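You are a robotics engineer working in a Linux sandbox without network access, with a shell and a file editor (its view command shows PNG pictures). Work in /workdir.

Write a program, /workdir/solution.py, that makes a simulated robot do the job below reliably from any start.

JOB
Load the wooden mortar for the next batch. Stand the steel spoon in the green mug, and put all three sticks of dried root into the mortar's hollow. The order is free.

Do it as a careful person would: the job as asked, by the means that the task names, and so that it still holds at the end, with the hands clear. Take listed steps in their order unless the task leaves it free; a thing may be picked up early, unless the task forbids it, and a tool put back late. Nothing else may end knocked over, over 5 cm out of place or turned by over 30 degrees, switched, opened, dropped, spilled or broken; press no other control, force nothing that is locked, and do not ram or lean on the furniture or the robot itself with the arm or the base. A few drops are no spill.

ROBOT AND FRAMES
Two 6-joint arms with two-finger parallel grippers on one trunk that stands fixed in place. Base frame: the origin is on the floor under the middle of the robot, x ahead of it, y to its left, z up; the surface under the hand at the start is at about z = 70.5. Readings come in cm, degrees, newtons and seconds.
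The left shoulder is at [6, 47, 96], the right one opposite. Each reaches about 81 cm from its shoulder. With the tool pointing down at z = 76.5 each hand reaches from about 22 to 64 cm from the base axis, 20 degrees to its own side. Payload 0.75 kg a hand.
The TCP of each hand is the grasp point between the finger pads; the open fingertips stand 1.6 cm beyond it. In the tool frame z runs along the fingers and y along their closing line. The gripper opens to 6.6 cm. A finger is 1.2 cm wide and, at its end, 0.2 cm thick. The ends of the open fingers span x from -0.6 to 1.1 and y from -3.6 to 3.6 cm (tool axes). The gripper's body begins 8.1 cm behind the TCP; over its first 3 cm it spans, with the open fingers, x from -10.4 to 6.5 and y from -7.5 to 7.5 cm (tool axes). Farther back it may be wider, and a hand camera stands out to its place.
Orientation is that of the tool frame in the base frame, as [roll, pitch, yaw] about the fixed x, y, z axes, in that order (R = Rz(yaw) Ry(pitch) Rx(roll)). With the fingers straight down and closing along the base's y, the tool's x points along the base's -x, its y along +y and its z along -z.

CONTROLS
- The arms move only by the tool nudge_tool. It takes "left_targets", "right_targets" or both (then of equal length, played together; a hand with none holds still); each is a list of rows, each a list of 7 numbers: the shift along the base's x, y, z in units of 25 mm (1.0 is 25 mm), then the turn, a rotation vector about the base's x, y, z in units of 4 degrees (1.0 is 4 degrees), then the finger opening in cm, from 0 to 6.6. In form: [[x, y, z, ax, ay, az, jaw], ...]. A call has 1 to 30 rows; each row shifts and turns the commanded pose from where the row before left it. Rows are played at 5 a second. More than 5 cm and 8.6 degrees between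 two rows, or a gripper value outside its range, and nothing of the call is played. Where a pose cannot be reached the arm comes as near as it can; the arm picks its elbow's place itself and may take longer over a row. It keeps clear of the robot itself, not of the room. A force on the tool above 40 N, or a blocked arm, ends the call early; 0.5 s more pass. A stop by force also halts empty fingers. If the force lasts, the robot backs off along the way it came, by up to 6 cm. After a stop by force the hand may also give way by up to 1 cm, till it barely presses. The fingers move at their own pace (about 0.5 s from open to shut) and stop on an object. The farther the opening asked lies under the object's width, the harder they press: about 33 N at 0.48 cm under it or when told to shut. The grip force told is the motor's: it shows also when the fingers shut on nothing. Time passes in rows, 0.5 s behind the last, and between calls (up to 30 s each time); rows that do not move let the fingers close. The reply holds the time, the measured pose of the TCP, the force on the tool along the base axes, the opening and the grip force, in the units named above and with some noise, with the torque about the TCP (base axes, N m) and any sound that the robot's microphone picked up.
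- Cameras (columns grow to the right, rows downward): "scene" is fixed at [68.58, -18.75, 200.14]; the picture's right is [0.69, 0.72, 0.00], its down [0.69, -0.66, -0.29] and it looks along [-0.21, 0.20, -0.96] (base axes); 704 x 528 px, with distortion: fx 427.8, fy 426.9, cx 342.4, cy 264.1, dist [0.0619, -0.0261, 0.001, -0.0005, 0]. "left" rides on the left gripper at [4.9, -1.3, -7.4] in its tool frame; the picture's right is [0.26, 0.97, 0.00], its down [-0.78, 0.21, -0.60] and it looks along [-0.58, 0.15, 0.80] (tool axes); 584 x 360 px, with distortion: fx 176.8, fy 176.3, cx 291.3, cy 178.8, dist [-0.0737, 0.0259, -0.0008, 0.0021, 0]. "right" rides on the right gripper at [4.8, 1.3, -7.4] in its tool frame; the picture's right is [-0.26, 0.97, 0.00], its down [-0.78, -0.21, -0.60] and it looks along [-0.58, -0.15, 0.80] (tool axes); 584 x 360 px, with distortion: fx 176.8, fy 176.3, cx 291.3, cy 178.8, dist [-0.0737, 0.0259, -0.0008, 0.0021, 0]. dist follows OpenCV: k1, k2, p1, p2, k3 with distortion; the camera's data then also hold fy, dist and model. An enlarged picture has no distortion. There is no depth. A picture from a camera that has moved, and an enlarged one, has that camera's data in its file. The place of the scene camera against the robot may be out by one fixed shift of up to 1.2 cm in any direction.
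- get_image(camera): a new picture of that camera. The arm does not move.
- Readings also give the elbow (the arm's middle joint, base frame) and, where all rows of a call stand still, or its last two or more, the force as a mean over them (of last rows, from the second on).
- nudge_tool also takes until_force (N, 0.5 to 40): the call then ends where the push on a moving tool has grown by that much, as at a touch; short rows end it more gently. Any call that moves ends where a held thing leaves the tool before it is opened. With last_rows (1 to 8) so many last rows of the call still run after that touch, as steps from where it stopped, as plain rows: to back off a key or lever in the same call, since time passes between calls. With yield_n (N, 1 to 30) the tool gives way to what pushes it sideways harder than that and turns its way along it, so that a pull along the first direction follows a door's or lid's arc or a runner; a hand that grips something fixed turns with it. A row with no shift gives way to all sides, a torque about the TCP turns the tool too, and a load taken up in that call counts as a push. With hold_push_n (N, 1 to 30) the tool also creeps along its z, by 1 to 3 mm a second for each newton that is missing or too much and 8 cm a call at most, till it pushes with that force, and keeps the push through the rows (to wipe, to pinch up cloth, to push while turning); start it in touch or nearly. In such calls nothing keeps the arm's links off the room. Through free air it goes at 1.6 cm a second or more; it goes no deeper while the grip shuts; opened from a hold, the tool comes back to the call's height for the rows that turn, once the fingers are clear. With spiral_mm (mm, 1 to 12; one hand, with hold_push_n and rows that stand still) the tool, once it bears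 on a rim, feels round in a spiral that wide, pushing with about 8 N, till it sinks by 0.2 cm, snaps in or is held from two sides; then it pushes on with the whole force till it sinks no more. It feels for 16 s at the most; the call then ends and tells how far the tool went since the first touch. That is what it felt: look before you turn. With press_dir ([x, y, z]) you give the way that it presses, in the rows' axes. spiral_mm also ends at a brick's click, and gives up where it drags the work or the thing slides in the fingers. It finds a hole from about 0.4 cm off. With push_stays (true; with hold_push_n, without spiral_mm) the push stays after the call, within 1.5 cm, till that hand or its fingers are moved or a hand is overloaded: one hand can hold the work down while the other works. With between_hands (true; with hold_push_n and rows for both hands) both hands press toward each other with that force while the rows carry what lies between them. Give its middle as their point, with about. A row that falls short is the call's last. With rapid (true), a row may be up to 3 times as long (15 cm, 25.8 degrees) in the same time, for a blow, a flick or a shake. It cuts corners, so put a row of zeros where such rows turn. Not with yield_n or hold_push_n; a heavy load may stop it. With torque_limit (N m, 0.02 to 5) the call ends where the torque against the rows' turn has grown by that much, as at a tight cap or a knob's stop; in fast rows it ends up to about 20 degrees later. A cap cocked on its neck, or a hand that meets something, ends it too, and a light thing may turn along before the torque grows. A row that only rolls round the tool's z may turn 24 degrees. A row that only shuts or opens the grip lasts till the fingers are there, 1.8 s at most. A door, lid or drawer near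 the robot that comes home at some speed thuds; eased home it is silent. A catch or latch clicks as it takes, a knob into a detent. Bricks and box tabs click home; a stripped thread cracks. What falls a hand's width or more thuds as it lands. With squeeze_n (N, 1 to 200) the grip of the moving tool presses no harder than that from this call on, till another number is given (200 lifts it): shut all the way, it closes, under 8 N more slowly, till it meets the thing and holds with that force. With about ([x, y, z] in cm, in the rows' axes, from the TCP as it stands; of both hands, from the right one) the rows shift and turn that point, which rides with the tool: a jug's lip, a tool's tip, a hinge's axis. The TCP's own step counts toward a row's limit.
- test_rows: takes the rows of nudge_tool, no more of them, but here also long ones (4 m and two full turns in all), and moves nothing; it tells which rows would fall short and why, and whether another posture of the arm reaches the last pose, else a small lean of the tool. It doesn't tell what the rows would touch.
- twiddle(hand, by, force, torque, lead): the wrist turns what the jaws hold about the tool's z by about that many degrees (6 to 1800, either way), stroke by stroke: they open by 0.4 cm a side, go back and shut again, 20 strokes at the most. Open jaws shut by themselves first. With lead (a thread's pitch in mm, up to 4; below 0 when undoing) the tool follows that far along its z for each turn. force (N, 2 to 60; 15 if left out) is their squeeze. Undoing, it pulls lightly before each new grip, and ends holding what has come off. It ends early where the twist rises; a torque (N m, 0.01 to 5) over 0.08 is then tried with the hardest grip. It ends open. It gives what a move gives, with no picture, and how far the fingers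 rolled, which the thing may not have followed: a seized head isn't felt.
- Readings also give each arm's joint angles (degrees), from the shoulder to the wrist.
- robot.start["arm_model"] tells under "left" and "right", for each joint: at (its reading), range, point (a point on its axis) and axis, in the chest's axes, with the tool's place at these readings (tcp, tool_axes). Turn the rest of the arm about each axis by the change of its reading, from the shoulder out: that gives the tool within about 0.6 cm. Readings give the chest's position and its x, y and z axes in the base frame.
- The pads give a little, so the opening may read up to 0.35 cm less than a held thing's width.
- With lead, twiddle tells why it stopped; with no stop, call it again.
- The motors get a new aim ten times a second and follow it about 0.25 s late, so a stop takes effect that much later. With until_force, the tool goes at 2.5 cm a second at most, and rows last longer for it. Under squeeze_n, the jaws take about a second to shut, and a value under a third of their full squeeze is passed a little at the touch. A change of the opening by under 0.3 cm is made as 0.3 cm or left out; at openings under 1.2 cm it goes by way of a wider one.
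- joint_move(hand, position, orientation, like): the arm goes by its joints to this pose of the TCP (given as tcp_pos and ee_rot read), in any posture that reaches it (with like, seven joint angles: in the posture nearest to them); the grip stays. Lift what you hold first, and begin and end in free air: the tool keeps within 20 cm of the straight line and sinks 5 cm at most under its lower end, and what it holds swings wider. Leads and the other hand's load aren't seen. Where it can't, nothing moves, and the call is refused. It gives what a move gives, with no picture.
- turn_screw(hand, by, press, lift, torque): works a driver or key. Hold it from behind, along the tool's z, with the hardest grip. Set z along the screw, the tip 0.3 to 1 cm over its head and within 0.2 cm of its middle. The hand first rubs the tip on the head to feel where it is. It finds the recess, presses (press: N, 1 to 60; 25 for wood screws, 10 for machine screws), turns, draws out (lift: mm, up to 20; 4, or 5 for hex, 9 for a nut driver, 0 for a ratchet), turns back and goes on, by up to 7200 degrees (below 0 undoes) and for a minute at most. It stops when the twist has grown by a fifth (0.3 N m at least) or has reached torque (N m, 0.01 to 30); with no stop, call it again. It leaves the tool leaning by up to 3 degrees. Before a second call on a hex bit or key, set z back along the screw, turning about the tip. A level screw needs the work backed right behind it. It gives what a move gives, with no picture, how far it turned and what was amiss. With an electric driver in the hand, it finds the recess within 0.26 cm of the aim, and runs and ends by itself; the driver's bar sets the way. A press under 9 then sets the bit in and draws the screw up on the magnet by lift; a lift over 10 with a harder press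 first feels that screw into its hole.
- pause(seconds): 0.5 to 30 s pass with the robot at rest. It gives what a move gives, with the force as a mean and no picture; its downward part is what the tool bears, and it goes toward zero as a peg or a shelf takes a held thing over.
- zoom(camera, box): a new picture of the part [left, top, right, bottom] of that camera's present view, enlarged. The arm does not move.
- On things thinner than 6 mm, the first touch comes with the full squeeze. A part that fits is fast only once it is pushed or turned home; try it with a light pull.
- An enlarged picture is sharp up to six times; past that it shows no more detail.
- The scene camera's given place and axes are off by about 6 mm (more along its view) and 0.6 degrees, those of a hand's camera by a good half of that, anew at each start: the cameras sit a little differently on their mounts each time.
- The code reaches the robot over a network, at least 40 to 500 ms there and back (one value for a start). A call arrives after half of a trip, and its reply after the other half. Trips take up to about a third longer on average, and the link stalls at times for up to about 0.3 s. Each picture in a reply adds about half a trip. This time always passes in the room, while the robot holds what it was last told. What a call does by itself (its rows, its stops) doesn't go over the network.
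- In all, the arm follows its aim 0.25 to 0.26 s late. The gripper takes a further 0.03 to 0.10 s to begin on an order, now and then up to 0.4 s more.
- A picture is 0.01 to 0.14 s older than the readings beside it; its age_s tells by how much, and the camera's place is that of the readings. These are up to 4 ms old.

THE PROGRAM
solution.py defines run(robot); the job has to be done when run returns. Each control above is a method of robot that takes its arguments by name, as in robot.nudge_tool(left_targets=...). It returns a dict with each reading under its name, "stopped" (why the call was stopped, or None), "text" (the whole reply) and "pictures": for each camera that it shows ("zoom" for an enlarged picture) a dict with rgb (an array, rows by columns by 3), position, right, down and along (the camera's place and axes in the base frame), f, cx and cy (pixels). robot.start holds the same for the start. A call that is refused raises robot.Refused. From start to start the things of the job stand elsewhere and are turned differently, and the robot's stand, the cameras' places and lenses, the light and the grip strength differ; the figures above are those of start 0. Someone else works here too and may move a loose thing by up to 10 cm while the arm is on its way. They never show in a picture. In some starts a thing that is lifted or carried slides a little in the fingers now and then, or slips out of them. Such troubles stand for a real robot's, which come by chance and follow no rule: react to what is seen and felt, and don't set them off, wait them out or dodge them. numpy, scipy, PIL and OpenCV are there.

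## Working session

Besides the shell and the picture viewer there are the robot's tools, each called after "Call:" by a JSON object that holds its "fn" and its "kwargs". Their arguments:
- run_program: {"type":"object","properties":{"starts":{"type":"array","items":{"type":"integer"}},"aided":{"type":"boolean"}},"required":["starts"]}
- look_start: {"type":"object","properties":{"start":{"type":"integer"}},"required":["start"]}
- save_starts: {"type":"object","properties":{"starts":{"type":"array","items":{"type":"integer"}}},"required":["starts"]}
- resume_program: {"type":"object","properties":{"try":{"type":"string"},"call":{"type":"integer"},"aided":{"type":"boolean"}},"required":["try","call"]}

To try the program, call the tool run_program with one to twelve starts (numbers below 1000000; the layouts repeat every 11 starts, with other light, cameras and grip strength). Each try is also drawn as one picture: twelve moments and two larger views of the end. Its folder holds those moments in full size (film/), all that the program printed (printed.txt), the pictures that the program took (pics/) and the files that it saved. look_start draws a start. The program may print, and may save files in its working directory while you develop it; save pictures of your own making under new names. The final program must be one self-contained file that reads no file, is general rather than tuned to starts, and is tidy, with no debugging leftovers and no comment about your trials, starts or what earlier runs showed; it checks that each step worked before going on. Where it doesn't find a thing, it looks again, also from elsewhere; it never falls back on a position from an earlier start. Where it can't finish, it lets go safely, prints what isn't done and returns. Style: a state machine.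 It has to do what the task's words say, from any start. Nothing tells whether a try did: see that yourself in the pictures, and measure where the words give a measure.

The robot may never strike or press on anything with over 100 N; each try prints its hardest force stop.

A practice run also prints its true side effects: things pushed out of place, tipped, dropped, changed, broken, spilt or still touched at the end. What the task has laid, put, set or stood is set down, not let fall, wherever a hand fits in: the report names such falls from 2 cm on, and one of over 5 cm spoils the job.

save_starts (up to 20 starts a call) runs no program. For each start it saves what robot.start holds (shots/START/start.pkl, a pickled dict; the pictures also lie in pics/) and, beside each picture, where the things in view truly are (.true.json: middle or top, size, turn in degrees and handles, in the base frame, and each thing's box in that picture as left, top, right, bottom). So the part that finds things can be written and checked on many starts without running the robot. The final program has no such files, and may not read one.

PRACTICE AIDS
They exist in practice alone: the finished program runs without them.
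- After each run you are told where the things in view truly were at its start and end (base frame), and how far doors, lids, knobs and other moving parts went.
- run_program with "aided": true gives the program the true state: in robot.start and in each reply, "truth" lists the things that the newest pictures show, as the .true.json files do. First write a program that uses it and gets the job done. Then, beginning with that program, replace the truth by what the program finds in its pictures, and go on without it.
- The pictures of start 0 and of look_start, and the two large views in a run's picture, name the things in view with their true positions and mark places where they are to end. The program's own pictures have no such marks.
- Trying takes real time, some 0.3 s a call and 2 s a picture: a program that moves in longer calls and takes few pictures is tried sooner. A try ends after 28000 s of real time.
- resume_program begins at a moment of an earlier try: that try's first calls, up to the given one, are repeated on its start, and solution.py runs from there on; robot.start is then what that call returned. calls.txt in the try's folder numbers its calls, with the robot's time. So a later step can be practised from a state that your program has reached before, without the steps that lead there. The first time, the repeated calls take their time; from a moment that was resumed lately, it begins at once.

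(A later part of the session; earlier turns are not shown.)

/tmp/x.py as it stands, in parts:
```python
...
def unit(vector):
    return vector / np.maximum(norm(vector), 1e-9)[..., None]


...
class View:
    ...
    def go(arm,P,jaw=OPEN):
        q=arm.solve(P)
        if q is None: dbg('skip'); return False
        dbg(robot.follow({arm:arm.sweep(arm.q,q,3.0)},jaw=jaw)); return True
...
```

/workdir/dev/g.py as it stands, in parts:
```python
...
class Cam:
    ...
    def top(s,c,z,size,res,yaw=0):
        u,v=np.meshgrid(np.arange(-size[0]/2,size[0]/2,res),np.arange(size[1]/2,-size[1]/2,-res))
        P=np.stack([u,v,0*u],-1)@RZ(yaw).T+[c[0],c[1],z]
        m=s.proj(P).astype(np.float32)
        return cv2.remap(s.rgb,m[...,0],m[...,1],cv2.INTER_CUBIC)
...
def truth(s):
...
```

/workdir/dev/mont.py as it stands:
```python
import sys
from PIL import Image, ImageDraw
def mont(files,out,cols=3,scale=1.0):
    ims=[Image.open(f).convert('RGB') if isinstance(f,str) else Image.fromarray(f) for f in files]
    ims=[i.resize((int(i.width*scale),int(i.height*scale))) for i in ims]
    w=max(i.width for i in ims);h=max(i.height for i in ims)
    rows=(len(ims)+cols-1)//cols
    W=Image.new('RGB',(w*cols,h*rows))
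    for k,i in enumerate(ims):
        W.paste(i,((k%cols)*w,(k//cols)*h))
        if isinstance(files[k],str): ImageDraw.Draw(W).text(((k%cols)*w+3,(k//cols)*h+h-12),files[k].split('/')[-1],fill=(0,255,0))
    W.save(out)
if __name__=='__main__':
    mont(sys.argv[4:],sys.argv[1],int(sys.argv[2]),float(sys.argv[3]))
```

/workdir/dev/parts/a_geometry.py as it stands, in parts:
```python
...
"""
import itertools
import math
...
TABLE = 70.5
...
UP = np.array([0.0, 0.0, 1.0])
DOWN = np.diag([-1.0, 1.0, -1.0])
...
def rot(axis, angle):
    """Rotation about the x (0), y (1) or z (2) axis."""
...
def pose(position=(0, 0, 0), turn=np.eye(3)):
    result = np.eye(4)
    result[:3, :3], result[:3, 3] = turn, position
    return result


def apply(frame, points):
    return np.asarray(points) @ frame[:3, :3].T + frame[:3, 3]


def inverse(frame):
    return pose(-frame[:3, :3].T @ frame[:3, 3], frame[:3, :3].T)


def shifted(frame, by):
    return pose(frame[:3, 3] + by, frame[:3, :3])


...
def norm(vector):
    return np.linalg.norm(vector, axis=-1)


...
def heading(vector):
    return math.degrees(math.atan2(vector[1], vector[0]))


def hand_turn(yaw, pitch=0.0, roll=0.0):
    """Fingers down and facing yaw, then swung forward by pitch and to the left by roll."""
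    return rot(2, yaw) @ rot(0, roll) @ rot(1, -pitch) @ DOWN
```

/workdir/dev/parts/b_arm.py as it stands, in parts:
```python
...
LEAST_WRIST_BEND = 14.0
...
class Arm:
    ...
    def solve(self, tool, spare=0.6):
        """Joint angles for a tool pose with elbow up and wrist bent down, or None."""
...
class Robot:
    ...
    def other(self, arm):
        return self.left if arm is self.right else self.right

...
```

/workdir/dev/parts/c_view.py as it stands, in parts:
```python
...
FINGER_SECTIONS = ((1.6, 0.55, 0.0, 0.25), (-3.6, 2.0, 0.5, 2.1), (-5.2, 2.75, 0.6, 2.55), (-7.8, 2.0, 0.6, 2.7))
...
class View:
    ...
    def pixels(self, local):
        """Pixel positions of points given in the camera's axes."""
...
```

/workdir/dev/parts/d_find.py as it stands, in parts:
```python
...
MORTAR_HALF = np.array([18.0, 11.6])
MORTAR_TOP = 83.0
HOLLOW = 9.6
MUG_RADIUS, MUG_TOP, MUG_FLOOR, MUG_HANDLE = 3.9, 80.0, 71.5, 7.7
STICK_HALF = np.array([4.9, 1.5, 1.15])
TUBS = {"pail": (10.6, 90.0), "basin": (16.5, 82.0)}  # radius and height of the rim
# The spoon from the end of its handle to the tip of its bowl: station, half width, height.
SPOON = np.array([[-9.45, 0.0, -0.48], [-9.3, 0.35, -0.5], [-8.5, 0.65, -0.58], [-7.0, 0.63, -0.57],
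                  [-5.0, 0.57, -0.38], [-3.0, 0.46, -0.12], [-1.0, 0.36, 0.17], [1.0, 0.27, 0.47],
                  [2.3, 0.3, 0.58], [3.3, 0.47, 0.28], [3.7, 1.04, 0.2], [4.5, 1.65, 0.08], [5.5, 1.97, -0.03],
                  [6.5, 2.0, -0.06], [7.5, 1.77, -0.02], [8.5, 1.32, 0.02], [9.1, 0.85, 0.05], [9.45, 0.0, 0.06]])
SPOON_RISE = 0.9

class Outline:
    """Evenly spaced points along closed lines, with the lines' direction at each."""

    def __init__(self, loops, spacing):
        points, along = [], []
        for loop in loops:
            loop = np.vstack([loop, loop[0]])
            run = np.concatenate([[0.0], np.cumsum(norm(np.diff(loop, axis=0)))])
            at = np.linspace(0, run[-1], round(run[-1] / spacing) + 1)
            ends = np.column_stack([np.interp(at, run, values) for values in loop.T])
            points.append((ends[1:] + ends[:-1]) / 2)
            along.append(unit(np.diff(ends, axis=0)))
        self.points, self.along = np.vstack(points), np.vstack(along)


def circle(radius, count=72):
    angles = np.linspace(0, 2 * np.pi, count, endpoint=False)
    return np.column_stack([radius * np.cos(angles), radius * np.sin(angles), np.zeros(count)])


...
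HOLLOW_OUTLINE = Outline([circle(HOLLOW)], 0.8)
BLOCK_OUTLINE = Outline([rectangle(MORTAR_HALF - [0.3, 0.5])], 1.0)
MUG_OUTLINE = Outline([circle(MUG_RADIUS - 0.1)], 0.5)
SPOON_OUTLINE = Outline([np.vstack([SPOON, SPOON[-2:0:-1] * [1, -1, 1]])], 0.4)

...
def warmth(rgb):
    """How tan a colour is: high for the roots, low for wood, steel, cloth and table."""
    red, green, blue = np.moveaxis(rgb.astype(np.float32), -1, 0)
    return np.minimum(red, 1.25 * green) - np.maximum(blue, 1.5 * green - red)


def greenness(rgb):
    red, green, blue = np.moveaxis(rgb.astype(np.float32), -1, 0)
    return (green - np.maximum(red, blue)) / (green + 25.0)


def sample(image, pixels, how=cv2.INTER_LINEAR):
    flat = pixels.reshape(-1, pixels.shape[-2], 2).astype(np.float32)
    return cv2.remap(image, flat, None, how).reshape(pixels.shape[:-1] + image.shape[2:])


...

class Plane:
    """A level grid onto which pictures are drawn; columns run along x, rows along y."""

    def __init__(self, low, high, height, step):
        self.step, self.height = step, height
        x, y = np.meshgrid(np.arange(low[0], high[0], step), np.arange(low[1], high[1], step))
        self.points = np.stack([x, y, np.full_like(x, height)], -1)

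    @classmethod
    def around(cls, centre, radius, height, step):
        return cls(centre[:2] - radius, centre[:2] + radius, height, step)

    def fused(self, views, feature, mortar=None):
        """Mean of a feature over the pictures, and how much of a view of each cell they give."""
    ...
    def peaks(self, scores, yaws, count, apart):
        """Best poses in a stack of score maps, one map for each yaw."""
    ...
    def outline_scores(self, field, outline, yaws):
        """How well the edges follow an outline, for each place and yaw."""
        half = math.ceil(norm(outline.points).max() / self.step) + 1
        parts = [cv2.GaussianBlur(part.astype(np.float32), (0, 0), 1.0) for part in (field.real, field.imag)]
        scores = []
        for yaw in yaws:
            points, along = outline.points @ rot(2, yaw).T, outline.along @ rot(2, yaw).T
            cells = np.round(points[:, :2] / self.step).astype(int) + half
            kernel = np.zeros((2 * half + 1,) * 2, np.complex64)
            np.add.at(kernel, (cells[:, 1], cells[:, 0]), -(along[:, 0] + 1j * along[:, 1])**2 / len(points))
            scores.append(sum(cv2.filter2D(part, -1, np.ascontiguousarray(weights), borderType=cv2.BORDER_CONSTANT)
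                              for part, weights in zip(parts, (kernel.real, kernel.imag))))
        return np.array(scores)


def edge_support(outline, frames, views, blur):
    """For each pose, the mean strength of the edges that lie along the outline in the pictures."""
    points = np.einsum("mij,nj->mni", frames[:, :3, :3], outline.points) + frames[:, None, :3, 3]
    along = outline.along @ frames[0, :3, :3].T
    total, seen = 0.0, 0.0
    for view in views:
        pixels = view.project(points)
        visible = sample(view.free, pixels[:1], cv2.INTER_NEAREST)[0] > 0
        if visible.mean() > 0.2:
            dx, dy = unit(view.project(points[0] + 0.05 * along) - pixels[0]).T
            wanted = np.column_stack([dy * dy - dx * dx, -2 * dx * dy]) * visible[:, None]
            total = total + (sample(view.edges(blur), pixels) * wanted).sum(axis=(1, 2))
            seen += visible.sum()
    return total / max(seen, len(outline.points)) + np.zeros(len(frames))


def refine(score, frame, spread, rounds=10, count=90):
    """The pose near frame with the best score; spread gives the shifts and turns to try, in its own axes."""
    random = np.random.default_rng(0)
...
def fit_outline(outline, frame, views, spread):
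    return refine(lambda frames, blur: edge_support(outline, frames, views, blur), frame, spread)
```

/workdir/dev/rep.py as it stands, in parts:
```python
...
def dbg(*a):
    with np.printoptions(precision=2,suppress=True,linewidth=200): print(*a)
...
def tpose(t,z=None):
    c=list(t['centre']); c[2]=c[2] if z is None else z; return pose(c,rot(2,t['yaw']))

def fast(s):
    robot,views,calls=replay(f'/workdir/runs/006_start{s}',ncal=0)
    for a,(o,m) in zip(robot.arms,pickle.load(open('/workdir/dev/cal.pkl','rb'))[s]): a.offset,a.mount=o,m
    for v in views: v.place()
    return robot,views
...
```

```bash
cd /workdir && python3 - <<'E'
p='dev/parts/d_find.py'; s=open(p).read()
s=s.replace('''            along.append(unit(np.diff(ends, axis=0)))
        self.points, self.along = np.vstack(points), np.vstack(along)
''','''            along.append(unit(np.diff(ends, axis=0)))
        self.points, self.along = np.vstack(points), np.vstack(along)
        self.weight = 1 + crosswise * np.abs(self.along[:, 1])
        self.weight /= self.weight.sum()
''').replace('''    """Evenly spaced points along closed lines, with the lines' direction at each."""

    def __init__(self, loops, spacing):''','''    """Evenly spaced points along closed lines; crosswise adds weight to the parts that run along y."""

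    def __init__(self, loops, spacing, crosswise=0.0):''')
s=s.replace("**2 / len(points))","**2 * outline.weight)")
s=s.replace('''        visible = sample(view.free, pixels[:1], cv2.INTER_NEAREST)[0] > 0
        if visible.mean() > 0.2:''','''        visible = sample(view.free, pixels[:1], cv2.INTER_NEAREST)[0] * outline.weight
        if visible.sum() > 0.2:''').replace("return total / max(seen, len(outline.points))","return total / max(seen, 0.45)")
s=s.replace("SPOON[-2:0:-1] * [1, -1, 1]])], 0.4)","SPOON[-2:0:-1] * [1, -1, 1]])], 0.4, 2.0)")
open(p,'w').write(s)
E
sed -i '/for name,(rad,h) in TUBS/,$d' dev/f0.py; python3 dev/f0.py
```

```text
22 0.50/0.59*[0.1 0.2 0. ] [ 8. -1.  0.] 0.36/0.33 0.36/0.25 0.35/0.36 0.35/0.37 2.6
23 0.51/0.64*[ 0.9 -0.2  0. ] [ 9. -1. -2.] 0.34/0.45 0.34/0.36 0.34/0.46 0.33/0.35 2.3
24 0.41/0.72*[-0.3  0.1  0.2] [13. -1. -0.] 0.33/0.47 0.32/0.45 0.30/0.30 0.30/0.49 2.3
25 0.49/0.65*[ 0.7 -0.3 -0.2] [12. -2. -1.] 0.31/0.40 0.31/0.35 0.30/0.44 0.30/0.40 2.3
26 0.56/0.63*[ 0.1 -0.2  0. ] [ 7. -1.  0.] 0.38/0.36 0.36/0.42 0.35/0.28 0.34/0.27 2.4
27 0.51/0.71*[-0.  -0.3  0.2] [14. -2. -1.] 0.39/0.41 0.36/0.31 0.36/0.41 0.36/0.48 2.3
28 0.55/0.67*[ 0.7 -0.2  0.5] [12. -2. -1.] 0.40/0.30 0.40/0.38 0.37/0.34 0.36/0.31 2.4
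29 0.50/0.67*[0.2 0.3 0.2] [12. -1. -2.] 0.36/0.44 0.32/0.42 0.31/0.46 0.31/0.34 2.3
30 0.46/0.67*[ 0.4 -0.   0.3] [12. -2. -0.] 0.34/0.38 0.34/0.29 0.34/0.42 0.32/0.36 2.3
31 0.46/0.56*[-0.1  0.2 -0.1] [14. -2. -5.] 0.33/0.40 0.33/0.32 0.32/0.32 0.31/0.33 2.3
32 0.53/0.62*[0.2 0.1 0.2] [10. -1. -0.] 0.43/0.43 0.41/0.38 0.38/0.27 0.38/0.30 2.2
33 0.50/0.57*[0.  0.1 0.2] [10. -1. -0.] 0.36/0.39 0.36/0.36 0.35/0.33 0.33/0.26 2.3
```

```bash
cd /workdir && python3 - <<'E'
p='dev/parts/d_find.py'; s=open(p).read()
s=s.replace('''    def __init__(self, low, high, height, step):
        self.step, self.height = step, height
        x, y = np.meshgrid(np.arange(low[0], high[0], step), np.arange(low[1], high[1], step))
        self.points = np.stack([x, y, np.full_like(x, height)], -1)

    @classmethod
    def around(cls, centre, radius, height, step):
        return cls(centre[:2] - radius, centre[:2] + radius, height, step)
''','''    def __init__(self, area, height, step):
        self.step = step
        x, y = np.meshgrid(*(np.arange(low, high, step) for low, high in zip(*area)))
        self.points = np.stack([x, y, np.full_like(x, height)], -1)
''')
s=s.replace('''class Plane:
''','''def around(frame, radius):
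    return frame[:2, 3] - radius, frame[:2, 3] + radius


class Plane:
''')
s=s.replace('''        return np.array(scores)

''','''        return np.array(scores)

    def bar_scores(self, field, seen, yaws):
        """How much fuller a stick's footprint is than the band around it, for each place and yaw."""
        half = math.ceil(7.0 / self.step)
        cells = np.stack(np.meshgrid(*[np.arange(-half, half + 1) * self.step] * 2), -1)
        seen = np.clip(seen / 0.3, 0, 1).astype(np.float32)

        def mean(mask, least):
            total, share = (cv2.filter2D(part, -1, (mask / mask.sum()).astype(np.float32), borderType=cv2.BORDER_CONSTANT)
                            for part in (field.astype(np.float32), seen))
            return total / np.maximum(share, least)

        scores = []
        for yaw in yaws:
            gap = (np.abs(cells @ rot(2, yaw)[:2, :2]) - STICK_HALF[:2]).max(-1)
            band = np.clip(gap / 0.4, 0, 1) * np.clip((1.4 - gap) / 0.4, 0, 1)
            scores.append(mean(np.clip(0.5 - gap / 0.4, 0, 1), 0.8) - mean(band, 0.6))
        return np.array(scores)

''')
s+='''

def find_ring(views, outline, area, height, step):
    """Support and pose of the likeliest level rings of that size, the best first."""
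    plane = Plane(area, height, step)
    scores = plane.outline_scores(plane.fused(views, edges)[0], outline, [0.0])
    return sorted((fit_outline(outline, frame, views, (step, step, 0.3 * (len(views) > 2), 0, 0, 0))
                   for _, frame in plane.peaks(scores, [0.0], 3, 2.0)), key=lambda fit: -fit[0])


def find_mortar(views, area, known=None):
    """The middle of the mortar's top, with x along the block; a known mortar that has not moved keeps its yaw."""
    support, hollow = find_ring(views, HOLLOW_OUTLINE, area, MORTAR_TOP - 0.4, 0.25)[0]
    dbg('hollow', support, hollow[:3, 3])
    if support < 0.45:
        return None
    centre = np.append(hollow[:2, 3], MORTAR_TOP)
    if known is not None and norm(centre - known[:3, 3]) < 1.5:
        return pose(centre, known[:3, :3])
    plane, yaws = Plane(around(hollow, 24), MORTAR_TOP - 0.4, 0.25), np.arange(0, 180, 3.0)
    scores = plane.outline_scores(plane.fused(views, edges)[0], BLOCK_OUTLINE, yaws)
    block = plane.peaks(scores - (norm(plane.points - centre) > 1.5), yaws, 1, 1.0)[0][1]
    return pose(centre, fit_outline(BLOCK_OUTLINE, block, views, (0.3, 0.3, 0, 0, 0, 2))[1][:3, :3])


def find_mug(views, area):
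    """The middle of the mug's rim, with x toward the handle."""
    for support, rim in find_ring(views, MUG_OUTLINE, area, MUG_TOP, 0.2):
        plane = Plane(around(rim, 9), MUG_TOP - 2.0, 0.25)
        green = plane.fused(views, lambda rgb, valid: np.clip(8 * greenness(rgb) - 0.4, 0, 1))[0]
        away = (plane.points - rim[:3, 3])[..., :2]
        dbg('mug', support, rim[:3, 3], green.sum() * plane.step**2)
        if support > 0.5 and green.sum() * plane.step**2 > 2.0:
            outer = green * (np.abs(norm(away) - MUG_HANDLE + 1.2) < 1.0)
            return pose(np.append(rim[:2, 3], MUG_TOP), rot(2, heading((away * outer[..., None]).sum(axis=(0, 1)))))
    return None


def find_tubs(views):
    """Rim and radius of the pail and the basin that stand behind the work."""
    tubs = []
    for radius, height in TUBS:
        support, rim = find_ring(views, Outline([circle(radius)], 1.0), ((30, -85), (105, 85)), height, 0.5)[0]
        if support > 0.45:
            tubs.append((rim[:3, 3], radius))
    return tubs


def find_spoon(views, area, floor, mortar=None):
    """Support and pose of the likeliest spoon that lies on a level surface, bowl up or down."""
    plane, yaws = Plane(area, floor + SPOON_RISE, 0.2), np.arange(0, 360, 3.0)
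    scores = plane.outline_scores(plane.fused(views, edges, mortar)[0], SPOON_OUTLINE, yaws)
    spread = (0.4, 0.3, 0.3 * (len(views) > 1), 8, 1.5, 2)
    fits = [fit_outline(SPOON_OUTLINE, frame @ pose(turn=rot(0, roll)), views, spread)
            for _, frame in plane.peaks(scores, yaws, 2, 2.0) for roll in (0, 180)]
    dbg('spoon', floor, np.array([fit[0] for fit in fits]))
    return max(fits, key=lambda fit: fit[0])


def find_sticks(views, area, floor, mortar):
    """Poses of the sticks that lie on the table, or on the mortar's top, the clearest first."""
    on_table = floor == TABLE
    plane, yaws = Plane(area, floor + 1.5, 0.2), np.arange(0, 180, 4.0)
    tan, seen = plane.fused(views, lambda rgb, valid: np.clip((warmth(rgb) - (15 if on_table else 40)) / 35, 0, 1),
                            mortar if on_table else None)
    if not on_table:
        local = apply(inverse(mortar), plane.points)[..., :2]
        tan *= (np.abs(local) < MORTAR_HALF + 3).all(-1) & (norm(local) > HOLLOW - 1)
    patches, _ = ndimage.label(tan > 0.5)
    tan[(np.bincount(patches.ravel())[patches] * plane.step**2 > LARGEST_PATCH) & (patches > 0)] = 0
    found = []
    while len(found) < 3:
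        score, frame = plane.peaks(plane.bar_scores(tan, seen, yaws), yaws, 1, 1.0)[0]
        dbg('stick', floor, score, frame[:2, 3], heading(frame[:, 0]))
        if score < 0.45:
            break
        found.append(shifted(frame, UP * (STICK_HALF[2] - 1.5)))
        tan[(np.abs(apply(inverse(frame), plane.points)) < STICK_HALF + 0.6).all(-1)] = 0
    return found
'''
s=s.replace('TUBS = {"pail": (10.6, 90.0), "basin": (16.5, 82.0)}  # radius and height of the rim','LARGEST_PATCH = 85.0  # a tan patch of more square cm is no stick, nor two of them\nTUBS = ((10.6, 90.2), (16.5, 80.5))  # radius and height of the rims of the pail and the basin')
open(p,'w').write(s)
E
cat > dev/parts/e_world.py <<'E'


# -------------------------------------------------------------------------------------- room

STAND = pose((-4.0, 0.0, 43.0)), np.array([21.0, 60.0, 40.0])
# Rail, motor, bracket, camera and wrist in the right tool's axes: lowest and highest corner.
HAND_BOXES = (((-1.8, -7.5, -10.2), (1.8, 7.5, -7.8)), ((-6.5, -2.2, -13.5), (2.0, 2.2, -9.8)),
              ((-11.0, -2.2, -14.0), (-6.5, 2.2, -9.8)), ((3.5, 0.3, -9.5), (6.4, 2.5, -7.3)),
              ((-3.5, -2.5, -22.0), (1.3, 2.5, -13.5)))


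def box_distance(local, half):
    gap = np.abs(local) - half
    return norm(np.maximum(gap, 0)) + np.minimum(gap.max(-1), 0)


def post_distance(points, top, radius):
    gap = np.stack([norm(points[..., :2] - top[:2]) - radius, points[..., 2] - top[2]], -1)
    return norm(np.maximum(gap, 0)) + np.minimum(gap.max(-1), 0)


def rod_distance(points, start, end, radius):
    along = np.clip((points - start) @ (end - start) / ((end - start) @ (end - start)), 0, 1)
    return norm(points - start - along[..., None] * (end - start)) - radius


def stick_distance(points, frame):
    return box_distance(apply(inverse(frame), points), STICK_HALF - 0.8) - 0.8


def hand_points(arm, jaw):
    """Points on the hand in the tool's axes, but for the fingertips, and the room that each needs."""
    sections = np.array(FINGER_SECTIONS)
    fingers = []
    for z in (0.6, -0.4, -1.5, -2.5, -3.6, -5.2, -6.5):
        half, inner, outer = (np.interp(-z, -sections[:, 0], sections[:, k]) for k in (1, 2, 3))
        fingers += [(x, side * (jaw / 2 + y), z) for side in (-1, 1) for x in (-half, half) for y in (inner, outer)]
    body = [point for low, high in HAND_BOXES for point in itertools.product(
        *(np.linspace(a, b, 2 + int((b - a) / 3.1)) for a, b in zip(low, high)))]
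    points = np.vstack([fingers, body]) * [1, arm.sign, 1]
    return points, np.interp(-points[:, 2], [-0.6, 6.0], [0.3, 1.0])


def spread_out(frames, points):
    return np.einsum("mij,nj->mni", frames[:, :3, :3], points) + frames[:, None, :3, 3]


class World:
    """What is known of the things on the table."""

    def __init__(self):
        self.mortar = self.mug = self.spoon = self.standing = None
        self.tubs, self.sticks, self.laid = [], [], []

    def distance(self, points, but=None):
        """Distance of points from everything except the thing named by but."""
        found = [points[..., 2] - TABLE, box_distance(apply(inverse(STAND[0]), points), STAND[1])]
        found += [post_distance(points, top + UP, radius + 1.5) for top, radius in self.tubs]
        if self.mortar is not None:
            local = apply(inverse(self.mortar), points)
            block = box_distance(local + 10 * UP, np.append(MORTAR_HALF, 10.0))
            found.append(np.maximum(block, HOLLOW - norm(local - 0.3 * UP)))
        if self.mug is not None:
            found.append(post_distance(points, self.mug[:3, 3], MUG_RADIUS))
            found.append(box_distance(apply(inverse(self.mug), points) - [4.0, 0, -5.5], [MUG_HANDLE - 4.0, 0.8, 4.5]))
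        if self.standing is not None:
            found.append(post_distance(points, self.mug[:3, 3] + 10 * UP, 9.0))
        found += [stick_distance(points, frame) for frame in self.laid]
        found += [thing.distance(points) for thing in [self.spoon, *self.sticks] if thing and thing is not but]
        return np.min(found, axis=0)

    def clearance(self, arm, tools, jaw, but=None):
        """For each tool pose, the room that the hand has beyond what it needs."""
        points, needed = hand_points(arm, jaw)
        room = self.distance(spread_out(tools, points), but) - needed
        return (room * np.interp(-points[:, 2], [-0.6, 4.0], [4.0, 1.0])).min(axis=1)

    def lowered(self, frames, points, but):
        """The poses let down until the points rest on something."""
        frames = frames.copy()
        for _ in range(12):
            frames[:, 2, 3] -= self.distance(spread_out(frames, points), but).min(axis=1)
        return frames


# ------------------------------------------------------------------------------------- things

@dataclass
class Grip:
    """A way to hold a thing: the tool's pose in the thing's level frame, and the opening to come in with."""
    tool: np.ndarray
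    jaw: float
    cost: float


class Thing:
    """Something to be carried that lies on a level surface; x runs along it."""

    def __init__(self, frame, floor):
        self.frame, self.floor = frame, floor
        self.tries = 0

    @property
    def level(self):
        return pose(self.frame[:3, 3], rot(2, heading(self.frame[:, 0])))

    def grip(self, station, turn, jaw, cost):
        """The grip with the thing's middle line between the pads and the fingertips just off the surface."""
        tips = np.array([(x, y, 1.6) for x in (-0.55, 0.55) for y in (-self.width / 2 - 0.25, self.width / 2 + 0.25)])
        height = self.floor + self.tip_gap - (tips @ turn[2]).min() - self.frame[2, 3] - self.height_at(station)
        middle = np.array([station, 0.0, self.height_at(station)])
        return Grip(pose(middle + turn[:, 2] * height / turn[2, 2], turn), jaw, cost)

    def entry(self, tool, jaw):
        """The pose for the open fingers: higher by as much as the lower finger sinks when they open."""
        return shifted(tool, UP * abs(tool[2, 1]) * (jaw - self.width) / 2)

    def resting_places(self, world):
        """Poses on the flat ends of the mortar's top, where the other hand can take over."""
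        frames = [world.mortar @ pose((side * x, y, self.rise), rot(2, yaw + turn)) for side in (-1, 1)
                  for x, y, yaw in self.end_places for turn in (0, 180)]
        return np.array([frame for frame in frames if world.distance(apply(frame, self.points) + 1.5 * UP, self).min() > 1.2])


class Stick(Thing):
    name = "stick of root"
    width, widths = 2.7, (1.5, 4.0)
    rise, tip_gap = STICK_HALF[2], 0.25
    end_places = [(14.0, y, 90) for y in (-5.5, -3, 0, 3, 5.5)] + [(12.5, 7, 135), (12.5, -7, 45), (11.5, 8.5, 0), (11.5, -8.5, 0)]
    points = np.array([(x, y, z) for x in np.linspace(-4.8, 4.8, 7) for y, z in ((-1.4, -0.5), (-0.6, -1.15), (0.6, -1.15), (1.4, -0.5))])

    def distance(self, points):
        return stick_distance(points, self.frame)

    def height_at(self, station):
        return 0.0

    def grips(self):
        return [self.grip(station, hand_turn(facing, pitch, roll), jaw,
                          0.06 * station**2 + 0.01 * abs(pitch) + 0.05 * abs(roll) + 0.3 * (6.0 - jaw))
                for station in (-3.0, -1.5, 0.0, 1.5, 3.0) for facing in (0, 180) for pitch in (-28, -14, 0, 14, 24, 34)
                for roll in (-30, -20, -10, 0, 10, 20, 30) for jaw in (6.0, 4.4)]

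    def goals(self, world):
        """Resting poses in the hollow, and their cost: the farther a stick could still slide down, the worse."""
        frames = np.array([pose(world.mortar[:3, 3], rot(2, yaw)) @ pose((x, y, 2.0)) for yaw in range(0, 360, 12)
                           for x in (-2.0, -1.0, 0.0, 1.0, 2.0) for y in (-4.0, -3.0, -1.5, 0.0, 1.5, 3.0, 4.0)])
        frames = world.lowered(frames, self.points, self)
        rise = frames[:, 2, 3] - frames[:, 2, 3].min()
        return frames[rise < 1.6], 0.8 * rise[rise < 1.6]

    def seen_again(self, views, world, radius):
        found = find_sticks(views, around(self.frame, radius + 7), self.floor, world.mortar)
        others = [stick.frame[:3, 3] for stick in world.sticks if stick is not self]
        found = [frame for frame in found if all(norm(frame[:3, 3] - other) > 2.0 for other in others)]
        if not found:
            return None
        frame = min(found, key=lambda frame: norm(frame[:3, 3] - self.frame[:3, 3]))
        return frame if frame[:3, 0] @ self.frame[:3, 0] > 0 else frame @ pose(turn=rot(2, 180))


class Spoon(Thing):
    name = "spoon"
    width, widths = 0.8, (0.25, 1.6)
    rise, tip_gap = SPOON_RISE, -0.15
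    end_places = [(13.8, y, 90) for y in (-1.0, 0.0, 1.0)]
    points = np.vstack([SPOON[::2], SPOON[::2] * [1, -1, 1], [[6.3, 0, -0.9]]])

    def distance(self, points):
        handle, neck, bowl = apply(self.frame, [[-9.0, 0, -0.3], [5.5, 0, 0], [7.5, 0, 0]])
        return np.minimum(rod_distance(points, handle, neck, 0.7), rod_distance(points, neck, bowl, 2.0))

    def height_at(self, station):
        return self.frame[2, :3] @ [station, 0.0, np.interp(station, SPOON[:, 0], SPOON[:, 2])]

    def grips(self):
        """Leaning toward the handle's end spares the wrist later; facing that end, the camera sees the bowl."""
        return [self.grip(station, hand_turn(facing, lean if facing == 0 else -lean, roll), 3.6,
                          0.02 * abs(lean - 34) + 0.05 * abs(roll) + 1.0 * (facing == 0) + 0.5 * abs(station + 2))
                for station in (-2.0, -3.0) for facing in (0, 180) for lean in (-10, 0, 10, 18, 26, 34) for roll in (-15, 0, 15)]

    def goals(self, world):
        """Poses in the mug with the bowl's tip on its floor, leaning as the spoon will when let go."""
        frames, costs = [], []
        for yaw, lean, face in itertools.product(range(0, 360, 10), (14, 19, 24), (0, 180)):
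            foot = pose(np.append(world.mug[:2, 3], MUG_FLOOR), rot(2, yaw)) @ pose((0.065 * lean, 0, 0))
            frames.append(foot @ pose(turn=rot(1, 90 - lean) @ rot(0, face)) @ pose((-SPOON[-1, 0], 0, 0)))
            costs.append(0.05 * abs(lean - 19))
        return np.array(frames), np.array(costs)

    def seen_again(self, views, world, radius):
        support, frame = fit_outline(SPOON_OUTLINE, self.frame, views, (0.4, 0.4, 0, 4, 0, 2))
        dbg('again', support, apply(inverse(self.frame), frame[:3, 3]))
        if support < SPOON_SUPPORT:
            support, frame = find_spoon(views, around(self.frame, radius + 10), self.floor,
                                        world.mortar if self.floor == TABLE else None)
        return frame if support > SPOON_SUPPORT else None
E
sed -i 's/^SPOON_RISE = 0.9$/SPOON_RISE, SPOON_SUPPORT = 0.9, 0.5/' dev/parts/d_find.py
cat > dev/parts/f_plan.py <<'E'


# ---------------------------------------------------------------------------------- planning

@dataclass
class Plan:
    """Which arm takes a thing how, and whether it only brings it nearer for the other arm."""
    arm: Arm
    grip: Grip
    relay: bool
    cost: float


def reach_costs(arm, tools):
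    """Nothing for poses well within reach, more toward its limit, infinite beyond it."""
    spare = arm.upper + arm.fore - norm(tools[:, :3, 3] - tools[:, :3, 2] * arm.hand - arm.shoulder)
    return np.where(spare > 1.0, 0.15 * np.maximum(0, 4.0 - spare), np.inf)


def ranked(world, arm, thing, tools, jaw, costs):
    """Yield cost, index and joint angles of the tool poses that are free and within reach, the best first."""
    costs = costs + reach_costs(arm, tools)
    near = np.flatnonzero(np.isfinite(costs))
    if len(near):
        room = world.clearance(arm, tools[near], jaw, thing)
        costs[near] += np.where(room > 0, 0.7 * np.maximum(0, 1.5 - room), np.inf)
    for index in np.argsort(costs)[:np.isfinite(costs).sum()]:
        q = arm.solve(tools[index])
        if q is not None and q[4] > LEAST_WRIST_BEND + 8 and raised(arm, tools[index], 9.0) is not None:
            yield costs[index], index, q


def raised(arm, tool, by):
    """The pose higher by so much, drawn toward the shoulder where the arm's reach demands it."""
    inward = unit((arm.shoulder - tool[:3, 3]) * [1, 1, 0])
    for pull in np.arange(0, 0.35 * by + 0.1, 0.5):
        higher = shifted(tool, UP * by + inward * pull)
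        if arm.solve(higher) is not None:
            return higher
    return None


def picks(world, arm, thing):
    """Cost, grip and joint angles of the ways in which the arm can take the thing, the best first."""
    found, every = [], thing.grips()
    for jaw in {grip.jaw for grip in every}:
        grips = [grip for grip in every if grip.jaw == jaw]
        tools = np.array([thing.entry(thing.level @ grip.tool, jaw) for grip in grips])
        found += [(cost + 0.002 * abs(q[5]), grips[index], q)
                  for cost, index, q in ranked(world, arm, thing, tools, jaw, np.array([grip.cost for grip in grips]))]
    return sorted(found, key=lambda pick: pick[0])


def best_place(world, arm, thing, hold, q, goals):
    """Cost and tool pose for the best of the goals, coming from the posture q; hold is the tool in the thing's frame."""
    frames, costs = goals
    options = [(cost + 0.003 * np.abs(end - q)[3:].sum(), frames[index] @ hold) for cost, index, end in
               itertools.islice(ranked(world, arm, thing, frames @ hold, thing.width + 1.4, costs), 40)]
    return min(options, key=lambda option: option[0], default=(np.inf, None))


def best_plan(world, arm, thing, goals, relay):
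    best = Plan(arm, None, relay, np.inf)
    for cost, grip, q in picks(world, arm, thing):
        if cost >= best.cost:
            break
        cost += best_place(world, arm, thing, inverse(thing.frame) @ thing.level @ grip.tool, q, goals)[0]
        if cost < best.cost:
            best = Plan(arm, grip, relay, cost)
    return best


def relay_goals(world, taker, thing):
    """The resting places from which the other arm can finish, and what that costs."""
    frames, goals = thing.resting_places(world), thing.goals(world)
    flipped = thing.frame[2, 2] < 0
    frames = frames @ pose(turn=rot(0, 180 * flipped))
    rest = copy.copy(world)
    rest.spoon, rest.sticks = None if thing is world.spoon else world.spoon, [s for s in world.sticks if s is not thing]
    costs = np.array([best_plan(rest, taker, type(thing)(frame, MORTAR_TOP), goals, False).cost for frame in frames])
    return frames, costs


def make_plan(world, robot, thing):
    """The best way to bring a thing to its goal, by one arm if possible; None if there is none."""
    goals = thing.goals(world)
    plan = min((best_plan(world, arm, thing, goals, False) for arm in robot.arms), key=lambda plan: plan.cost)
    for arm in robot.arms:
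        if np.isinf(plan.cost) and picks(world, arm, thing):
            plan = best_plan(world, arm, thing, relay_goals(world, robot.other(arm), thing), True)
    return plan if np.isfinite(plan.cost) else None
E
sed -i 's/^import itertools$/import copy\nimport itertools/' dev/parts/a_geometry.py
cat > /tmp/a.py <<'E'
exec(open('/workdir/dev/rep.py').read())
_d=dbg
def desc(T):
    R=T[:3,:3]@DOWN.T; e=Rotation.from_matrix(R).as_euler('ZXY',degrees=True); return f"{T[:3,3].round(1)} yaw{e[0]:.0f} pitch{-e[2]:.0f} roll{e[1]:.0f}"
def world_of(s):
    T=truth(s); w=World(); w.mortar=tpose(T['mortar'],83); w.mug=tpose(T['mug'],80)@pose((-1.8,0,0)); w.tubs=[(np.array([66,42,90.2]),10.6),(np.array([82,-38,80.5]),16.5)]
    w.spoon=Spoon(tpose(T['spoon'])@pose(turn=rot(0,10)),83.0); w.sticks=[Stick(tpose(t,71.65),TABLE) for t in T['sticks']]; return w
if __name__=='__main__':
  r,vs=fast(22)
  for s in range(11):
    w=world_of(s)
    for th in [w.spoon]+w.sticks[:]:
        t=time.time(); p=make_plan(w,r,th)
        if p is None: print(s,th.name,'NONE'); continue
        hold=inverse(th.frame)@th.level@p.grip.tool; q=p.arm.solve(th.frame@hold)
        c,tool=best_place(w,p.arm,th,hold,q,relay_goals(w,r.other(p.arm),th) if p.relay else th.goals(w))
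        print(s,th.name[:5],p.arm.name[0],'RELAY' if p.relay else '',f'{p.cost:.1f}',desc(p.grip.tool),p.grip.jaw,'->',desc(shifted(tool,-(w.mug if th is w.spoon else w.mortar)[:3,3])),f'room {w.clearance(p.arm,tool[None],th.width+1.4,th)[0]:.1f} {time.time()-t:.1f}s')
        if th is w.spoon: w.spoon=None; w.standing=tool
        else:
            w.sticks.remove(th)
            if not p.relay: w.laid.append(tool@inverse(hold))
E
cp /tmp/a.py dev/p0.py; timeout 550 python3 dev/p0.py
```

```text
(no output)
```

```bash
cd /workdir && cat > dev/parts/f_plan.py <<'E'


# ---------------------------------------------------------------------------------- planning

@dataclass
class Plan:
    """Which arm takes a thing how, and whether it only brings it nearer for the other arm."""
    arm: Arm
    grip: Grip = None
    relay: bool = False
    cost: float = math.inf


def raised(arm, tool, by):
    """The pose higher by so much, drawn toward the shoulder where the arm's reach demands it."""
    inward = unit((arm.shoulder - tool[:3, 3]) * [1, 1, 0])
    for pull in np.arange(0, 0.35 * by + 0.1, 0.5):
        higher = shifted(tool, UP * by + inward * pull)
        if arm.solve(higher) is not None:
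            return higher
    return None


def ranked(world, arm, thing, tools, jaws, costs):
    """Yield cost and index of the tool poses that are free and within reach, the best first."""
    spare = arm.upper + arm.fore - norm(tools[:, :3, 3] - tools[:, :3, 2] * arm.hand - arm.shoulder)
    costs = costs + np.where(spare > 1.0, 0.15 * np.maximum(0, 4.0 - spare), np.inf)
    order, waiting = np.argsort(costs)[:np.isfinite(costs).sum()], []
    for first in range(0, len(order), 24):
        batch = order[first:first + 24]
        for index, room in zip(batch, world.clearance(arm, tools[batch], np.broadcast_to(jaws, len(tools))[batch], thing)):
            q = arm.solve(tools[index]) if room > 0 else None
            if q is not None and q[4] > LEAST_WRIST_BEND + 8 and raised(arm, tools[index], 9.0) is not None:
                heapq.heappush(waiting, (costs[index] + 0.7 * max(0, 1.5 - room) + 0.002 * abs(q[5]), index))
        while waiting and (first + 24 >= len(order) or waiting[0][0] <= costs[order[first + 24]]):
            yield heapq.heappop(waiting)


def picks(world, arm, thing, grips):
    tools = np.array([thing.entry(thing.level @ grip.tool, grip.jaw) for grip in grips])
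    return ranked(world, arm, thing, tools, [grip.jaw for grip in grips], np.array([grip.cost for grip in grips]))


def best_place(world, arm, thing, hold, goals):
    """Cost and tool pose for the best of the goals; hold is the tool's pose in the thing's frame."""
    frames, costs = goals
    for cost, index in ranked(world, arm, thing, frames @ hold, thing.width + 1.4, costs):
        return cost, frames[index] @ hold
    return math.inf, None


def best_plan(world, arm, thing, goals, relay=False):
    best, grips = Plan(arm), thing.grips()
    for cost, index in picks(world, arm, thing, grips):
        if cost >= best.cost or cost > HIGHEST_COST:
            break
        cost += best_place(world, arm, thing, inverse(thing.frame) @ thing.level @ grips[index].tool, goals)[0]
        if cost < best.cost:
            best = Plan(arm, grips[index], relay, cost)
    return best


def relay_goals(world, taker, thing):
    """The places on the mortar's top from which the other arm can finish, and what that costs."""
    frames = thing.resting_places(world) @ pose(turn=rot(0, 180 * (thing.frame[2, 2] < 0)))
    goals, laid = thing.goals(world), type(thing)(frames[0], MORTAR_TOP)
    costs = np.full(len(frames), np.inf)
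    for grip in sorted(laid.grips(), key=lambda grip: grip.cost)[:30]:
        hold = inverse(laid.frame) @ laid.level @ grip.tool
        finish = best_place(world, taker, thing, hold, goals)[0]
        for cost, index in ranked(world, taker, thing, frames @ hold, grip.jaw, np.full(len(frames), grip.cost + finish)):
            costs[index] = min(costs[index], cost)
    return frames, costs


def make_plan(world, robot, thing):
    """The best way to bring a thing to its goal, by one arm if possible; None if there is none."""
    goals = thing.goals(world)
    plan = min((best_plan(world, arm, thing, goals) for arm in robot.arms), key=lambda plan: plan.cost)
    for arm in robot.arms:
        if plan.grip is None and next(picks(world, arm, thing, thing.grips()), None):
            plan = best_plan(world, arm, thing, relay_goals(world, robot.other(arm), thing), relay=True)
    return plan if plan.grip else None
E
python3 - <<'E'
p='dev/parts/f_plan.py'; s=open(p).read()
s=s.replace("@dataclass\nclass Plan","HIGHEST_COST = 4.0\n\n\n@dataclass\nclass Plan"); open(p,'w').write(s)
p='dev/parts/a_geometry.py'; s=open(p).read()
s=s.replace("import copy\n","import functools\nimport heapq\n"); open(p,'w').write(s)
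p='dev/parts/e_world.py'; s=open(p).read()
s=s.replace('''def hand_points(arm, jaw):''','''@functools.cache
def hand_points(sign, jaw):''').replace("[1, arm.sign, 1]","[1, sign, 1]")
a=s.index("    def distance(self, points, but=None):"); b=s.index("    def lowered(")
s=s[:a]+'''    def obstacles(self, but):
        """Middle, radius and distance function of everything except the thing named by but."""
        yield STAND[0], 65.0, lambda points: box_distance(apply(inverse(STAND[0]), points), STAND[1])
        for top, radius in self.tubs:
            yield pose(top), radius + 1.5, lambda points: post_distance(points, top + UP, radius + 1.5)
        if self.mortar is not None:
            yield self.mortar, 22.0, lambda points: mortar_distance(apply(inverse(self.mortar), points))
        if self.mug is not None:
            yield self.mug, 9.0, lambda points: mug_distance(apply(inverse(self.mug), points), self.standing)
        for thing in [self.spoon, *self.sticks, *self.laid]:
            if thing and thing is not but:
                yield thing.frame, 10.0, thing.distance

    def distance(self, points, but=None):
        """Distance of points from the table and from what is on it, up to some cm."""
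        flat = points.reshape(-1, 3)
        nearest, low, high = points[..., 2] - TABLE, flat[:, :2].min(axis=0), flat[:, :2].max(axis=0)
        for frame, radius, distance in self.obstacles(but):
            if norm(frame[:2, 3] - np.clip(frame[:2, 3], low, high)) < radius + 5:
                nearest = np.minimum(nearest, distance(points))
        return nearest

    def clearance(self, arm, tools, jaws, but=None):
        """For each tool pose, the room that the hand has beyond what it needs; that of the fingers counts most."""
        shapes = [hand_points(arm.sign, round(float(jaw), 1)) for jaw in np.broadcast_to(jaws, len(tools))]
        points, needed = np.array([shape[0] for shape in shapes]), shapes[0][1]
        room = self.distance(spread_out(tools, points), but) - needed
        return (room * np.interp(-points[0, :, 2], [-0.6, 4.0], [4.0, 1.0])).min(axis=1)

'''+s[b:]
s=s.replace('''def stick_distance(points, frame):
    return box_distance(apply(inverse(frame), points), STICK_HALF - 0.8) - 0.8
''','''def mortar_distance(local):
    return np.maximum(box_distance(local + 10 * UP, np.append(MORTAR_HALF, 10.0)), HOLLOW - norm(local - 0.3 * UP))


def mug_distance(local, with_spoon):
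    if with_spoon:
        return post_distance(local, 10 * UP, 9.5)
    handle = box_distance(local - [4.0, 0, -5.5], [MUG_HANDLE - 4.0, 0.8, 4.5])
    return np.minimum(post_distance(local, np.zeros(3), MUG_RADIUS), handle)
''').replace("return stick_distance(points, self.frame)","return box_distance(apply(inverse(self.frame), points), STICK_HALF - 0.8) - 0.8")
s=s.replace('''def spread_out(frames, points):
    return np.einsum("mij,nj->mni", frames[:, :3, :3], points) + frames[:, None, :3, 3]


''','')
s=s.replace("self.mortar = self.mug = self.spoon = self.standing = None","self.mortar = self.mug = self.spoon = None\n        self.standing = False")
open(p,'w').write(s)
p='dev/parts/a_geometry.py'; s=open(p).read()
s=s.replace('''def inverse(frame):''','''def spread_out(frames, points):
    """The points as placed by each of many poses."""
    return points @ frames[:, :3, :3].transpose(0, 2, 1) + frames[:, None, :3, 3]


def inverse(frame):''').replace("    return np.linalg.norm(vector, axis=-1)",'    return np.sqrt(np.einsum("...i,...i", vector, vector))')
open(p,'w').write(s)
p='dev/parts/d_find.py'; s=open(p).read()
s=s.replace('''np.einsum("mij,nj->mni", frames[:, :3, :3], outline.points) + frames[:, None, :3, 3]''','spread_out(frames, outline.points)')
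open(p,'w').write(s)
p='dev/p0.py'; s=open(p).read()
s=s.replace("hold,q,relay","hold,relay").replace("w.standing=tool","w.standing=True").replace("w.laid.append(tool@inverse(hold))","w.laid.append(Stick(tool@inverse(hold),0))")
open(p,'w').write(s)
E
timeout 400 python3 -u dev/p0.py
```

```text
0 spoon r  0.6 [-2.3  0.   0.7] yaw180 pitch-26 roll0 3.6 -> [1.3 1.4 2.9] yaw59 pitch45 roll3 room 3.6 0.1s
0 stick l RELAY 0.9 [0.  0.  0.7] yaw180 pitch-0 roll0 6.0 -> [-5.9 13.   1.8] yaw-102 pitch-0 roll0 room 3.8 4.2s
0 stick l RELAY 0.7 [0.  0.  0.7] yaw-0 pitch-0 roll0 6.0 -> [-5.9 13.   1.8] yaw-102 pitch-0 roll0 room 3.8 4.8s
0 stick l RELAY 0.7 [0.  0.  0.7] yaw180 pitch-0 roll0 6.0 -> [-5.9 13.   1.8] yaw-102 pitch-0 roll0 room 3.8 5.1s
1 spoon r  0.6 [-2.3  0.   0.7] yaw180 pitch-26 roll0 3.6 -> [1.1 1.6 2.9] yaw69 pitch45 roll3 room 3.5 0.1s
1 stick l  4.0 [1.1 0.  0.8] yaw180 pitch-28 roll0 6.0 -> [-0.6  0.7 -4.5] yaw132 pitch-28 roll0 room 0.1 2.5s
1 stick l RELAY 2.9 [-0.3  0.   0.8] yaw-0 pitch24 roll0 6.0 -> [-13.7  -4.    1.9] yaw-88 pitch24 roll0 room 3.0 1.8s
1 stick l RELAY 3.5 [0.  0.4 1.2] yaw180 pitch-0 roll20 6.0 -> [-14.4  -2.3   2.3] yaw-133 pitch-0 roll20 room 2.1 1.8s
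2 spoon r  0.9 [-2.1  0.   0.7] yaw180 pitch-10 roll0 3.6 -> [-0.2  1.9  2.7] yaw109 pitch61 roll3 room 1.8 0.1s
2 stick l  1.2 [0.  0.2 1. ] yaw180 pitch-0 roll10 6.0 -> [ 1.   0.9 -5.6] yaw-48 pitch-0 roll10 room 1.0 1.8s
2 stick l  3.2 [-0.3 -0.4  1.2] yaw180 pitch-14 roll-20 6.0 -> [-1.1 -3.4 -4.2] yaw-24 pitch-14 roll-20 room 0.4 0.7s
2 stick l  0.8 [0.  0.  0.7] yaw-0 pitch-0 roll0 6.0 -> [-1.3  1.5 -3.6] yaw-48 pitch-0 roll0 room 1.9 1.2s
3 spoon r  1.2 [-2.4  0.   0.7] yaw180 pitch-34 roll0 3.6 -> [1.6 1.2 3. ] yaw49 pitch37 roll3 room 4.4 0.0s
3 stick l  2.1 [1.7 0.  0.8] yaw-0 pitch-14 roll0 6.0 -> [-0.8  2.6 -5.4] yaw108 pitch-14 roll0 room 0.5 3.0s
3 stick l  3.0 [ 1.8 -0.2  1. ] yaw180 pitch14 roll-10 6.0 -> [-3.3 -0.6 -3.5] yaw-48 pitch14 roll-10 room 0.6 0.8s
3 stick l  2.9 [-1.  -0.   0.7] yaw180 pitch34 roll0 6.0 -> [ 4.1 -1.1 -3.6] yaw-60 pitch34 roll0 room 0.5 0.8s
4 spoon r  1.1 [-2.1  0.   0.7] yaw180 pitch-10 roll0 3.6 -> [0.4 1.8 2.7] yaw89 pitch61 roll3 room 1.8 0.1s
4 stick l  2.2 [1.7 0.  0.8] yaw-0 pitch-14 roll0 6.0 -> [-1.8  2.  -5.4] yaw132 pitch-14 roll0 room 0.5 2.8s
4 stick l  3.1 [-1.8 -0.2  1. ] yaw-0 pitch14 roll10 6.0 -> [ 2.1  2.5 -3.5] yaw-72 pitch14 roll10 room 0.5 0.9s
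4 stick l  3.0 [-0.3  0.2  1. ] yaw-0 pitch14 roll-10 6.0 -> [-3.6  0.6 -3.3] yaw-60 pitch14 roll-10 room 0.8 0.9s
5 spoon r  0.8 [-2.3  0.   0.7] yaw180 pitch-26 roll0 3.6 -> [1.6 1.1 2.9] yaw49 pitch45 roll3 room 3.6 0.1s
5 stick l RELAY 1.2 [-0.2  0.   0.8] yaw-0 pitch14 roll0 6.0 -> [-11.4   9.    1.9] yaw-54 pitch14 roll0 room 3.4 2.4s
5 stick l RELAY 1.1 [ 0.3 -0.   0.8] yaw180 pitch24 roll0 6.0 -> [-11.5   9.2   1.9] yaw-54 pitch24 roll0 room 3.0 2.3s
5 stick l RELAY 1.2 [ 0.3 -0.   0.8] yaw180 pitch24 roll0 6.0 -> [-11.5   9.2   1.9] yaw-54 pitch24 roll-0 room 3.0 2.3s
6 spoon r  1.2 [-2.1  0.   0.7] yaw180 pitch-10 roll0 3.6 -> [0.1 1.9 2.7] yaw99 pitch61 roll3 room 1.8 0.1s
6 stick l RELAY 1.9 [-1.5  0.4  1.2] yaw-0 pitch-0 roll-20 6.0 -> [-9.2 12.2  2.3] yaw-85 pitch-0 roll-20 room 2.1 2.6s
6 stick l RELAY 1.1 [-0.3  0.   0.8] yaw-0 pitch24 roll0 6.0 -> [-9.5 11.1  1.9] yaw-85 pitch24 roll0 room 3.0 2.6s
6 stick l RELAY 0.8 [0.  0.  0.7] yaw180 pitch-0 roll0 6.0 -> [-9.5 10.7  1.8] yaw-85 pitch-0 roll0 room 3.8 4.1s
7 spoon r  0.6 [-2.3  0.   0.7] yaw180 pitch-26 roll0 3.6 -> [1.3 1.4 2.9] yaw59 pitch45 roll3 room 3.6 0.1s
7 stick l  3.2 [1.1 0.  0.8] yaw180 pitch-28 roll0 6.0 -> [-0.3  0.9 -4.5] yaw108 pitch-28 roll0 room 0.1 2.9s
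7 stick l  3.9 [ 0.6 -0.4  1.2] yaw180 pitch24 roll-20 6.0 -> [-2.9 -2.6 -2.7] yaw-24 pitch24 roll-20 room 0.0 0.6s
7 stick l RELAY 2.9 [ 0.2 -0.   0.8] yaw180 pitch14 roll0 6.0 -> [-15.1   0.3   1.9] yaw-69 pitch14 roll0 room 3.4 1.4s
8 spoon r  0.8 [-2.3  0.   0.7] yaw180 pitch-26 roll0 3.6 -> [1.3 1.4 2.9] yaw59 pitch45 roll3 room 3.6 0.1s
8 stick l RELAY 0.8 [0.  0.  0.7] yaw180 pitch-0 roll0 6.0 -> [-11.8   8.1   1.8] yaw-50 pitch-0 roll0 room 3.8 3.6s
8 stick l RELAY 0.9 [1.5 0.  0.7] yaw180 pitch-0 roll0 6.0 -> [-13.3   8.2   1.8] yaw-95 pitch-0 roll0 room 3.8 3.1s
8 stick l RELAY 0.9 [0.  0.  0.7] yaw180 pitch-0 roll0 6.0 -> [-11.8   8.1   1.8] yaw-50 pitch-0 roll0 room 3.8 2.9s
9 spoon r  0.6 [-2.3  0.   0.7] yaw180 pitch-26 roll0 3.6 -> [1.1 1.6 2.9] yaw69 pitch45 roll3 room 3.6 0.1s
9 stick l  3.2 [-1.1  0.   0.8] yaw-0 pitch-28 roll0 6.0 -> [-0.1  0.9 -4.5] yaw96 pitch-28 roll0 room 0.1 3.1s
9 stick l  3.6 [-2.   0.2  1. ] yaw-0 pitch24 roll-10 6.0 -> [-3.  -2.5 -2.9] yaw-36 pitch24 roll-10 room 0.2 0.6s
9 stick l RELAY 3.2 [ 2.  -0.   0.7] yaw180 pitch34 roll0 6.0 -> [-13.5  -5.2   1.9] yaw-83 pitch34 roll0 room 2.5 0.8s
10 spoon r  0.7 [-2.2  0.   0.7] yaw180 pitch-18 roll0 3.6 -> [0.5 1.8 2.8] yaw89 pitch53 roll3 room 2.7 0.1s
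10 stick l  1.1 [1.3 0.  0.8] yaw-0 pitch14 roll0 6.0 -> [ 0.7 -1.1 -6.1] yaw-60 pitch14 roll0 room 0.7 0.9s
10 stick l  1.5 [-0.2  0.   0.8] yaw-0 pitch14 roll0 6.0 -> [ 2.2 -0.8 -3.8] yaw-60 pitch14 roll0 room 1.6 3.1s
10 stick l  2.2 [0.  0.2 1. ] yaw-0 pitch-0 roll-10 6.0 -> [-3.8 -1.  -3.7] yaw-60 pitch-0 roll-10 room 1.2 1.2s
```

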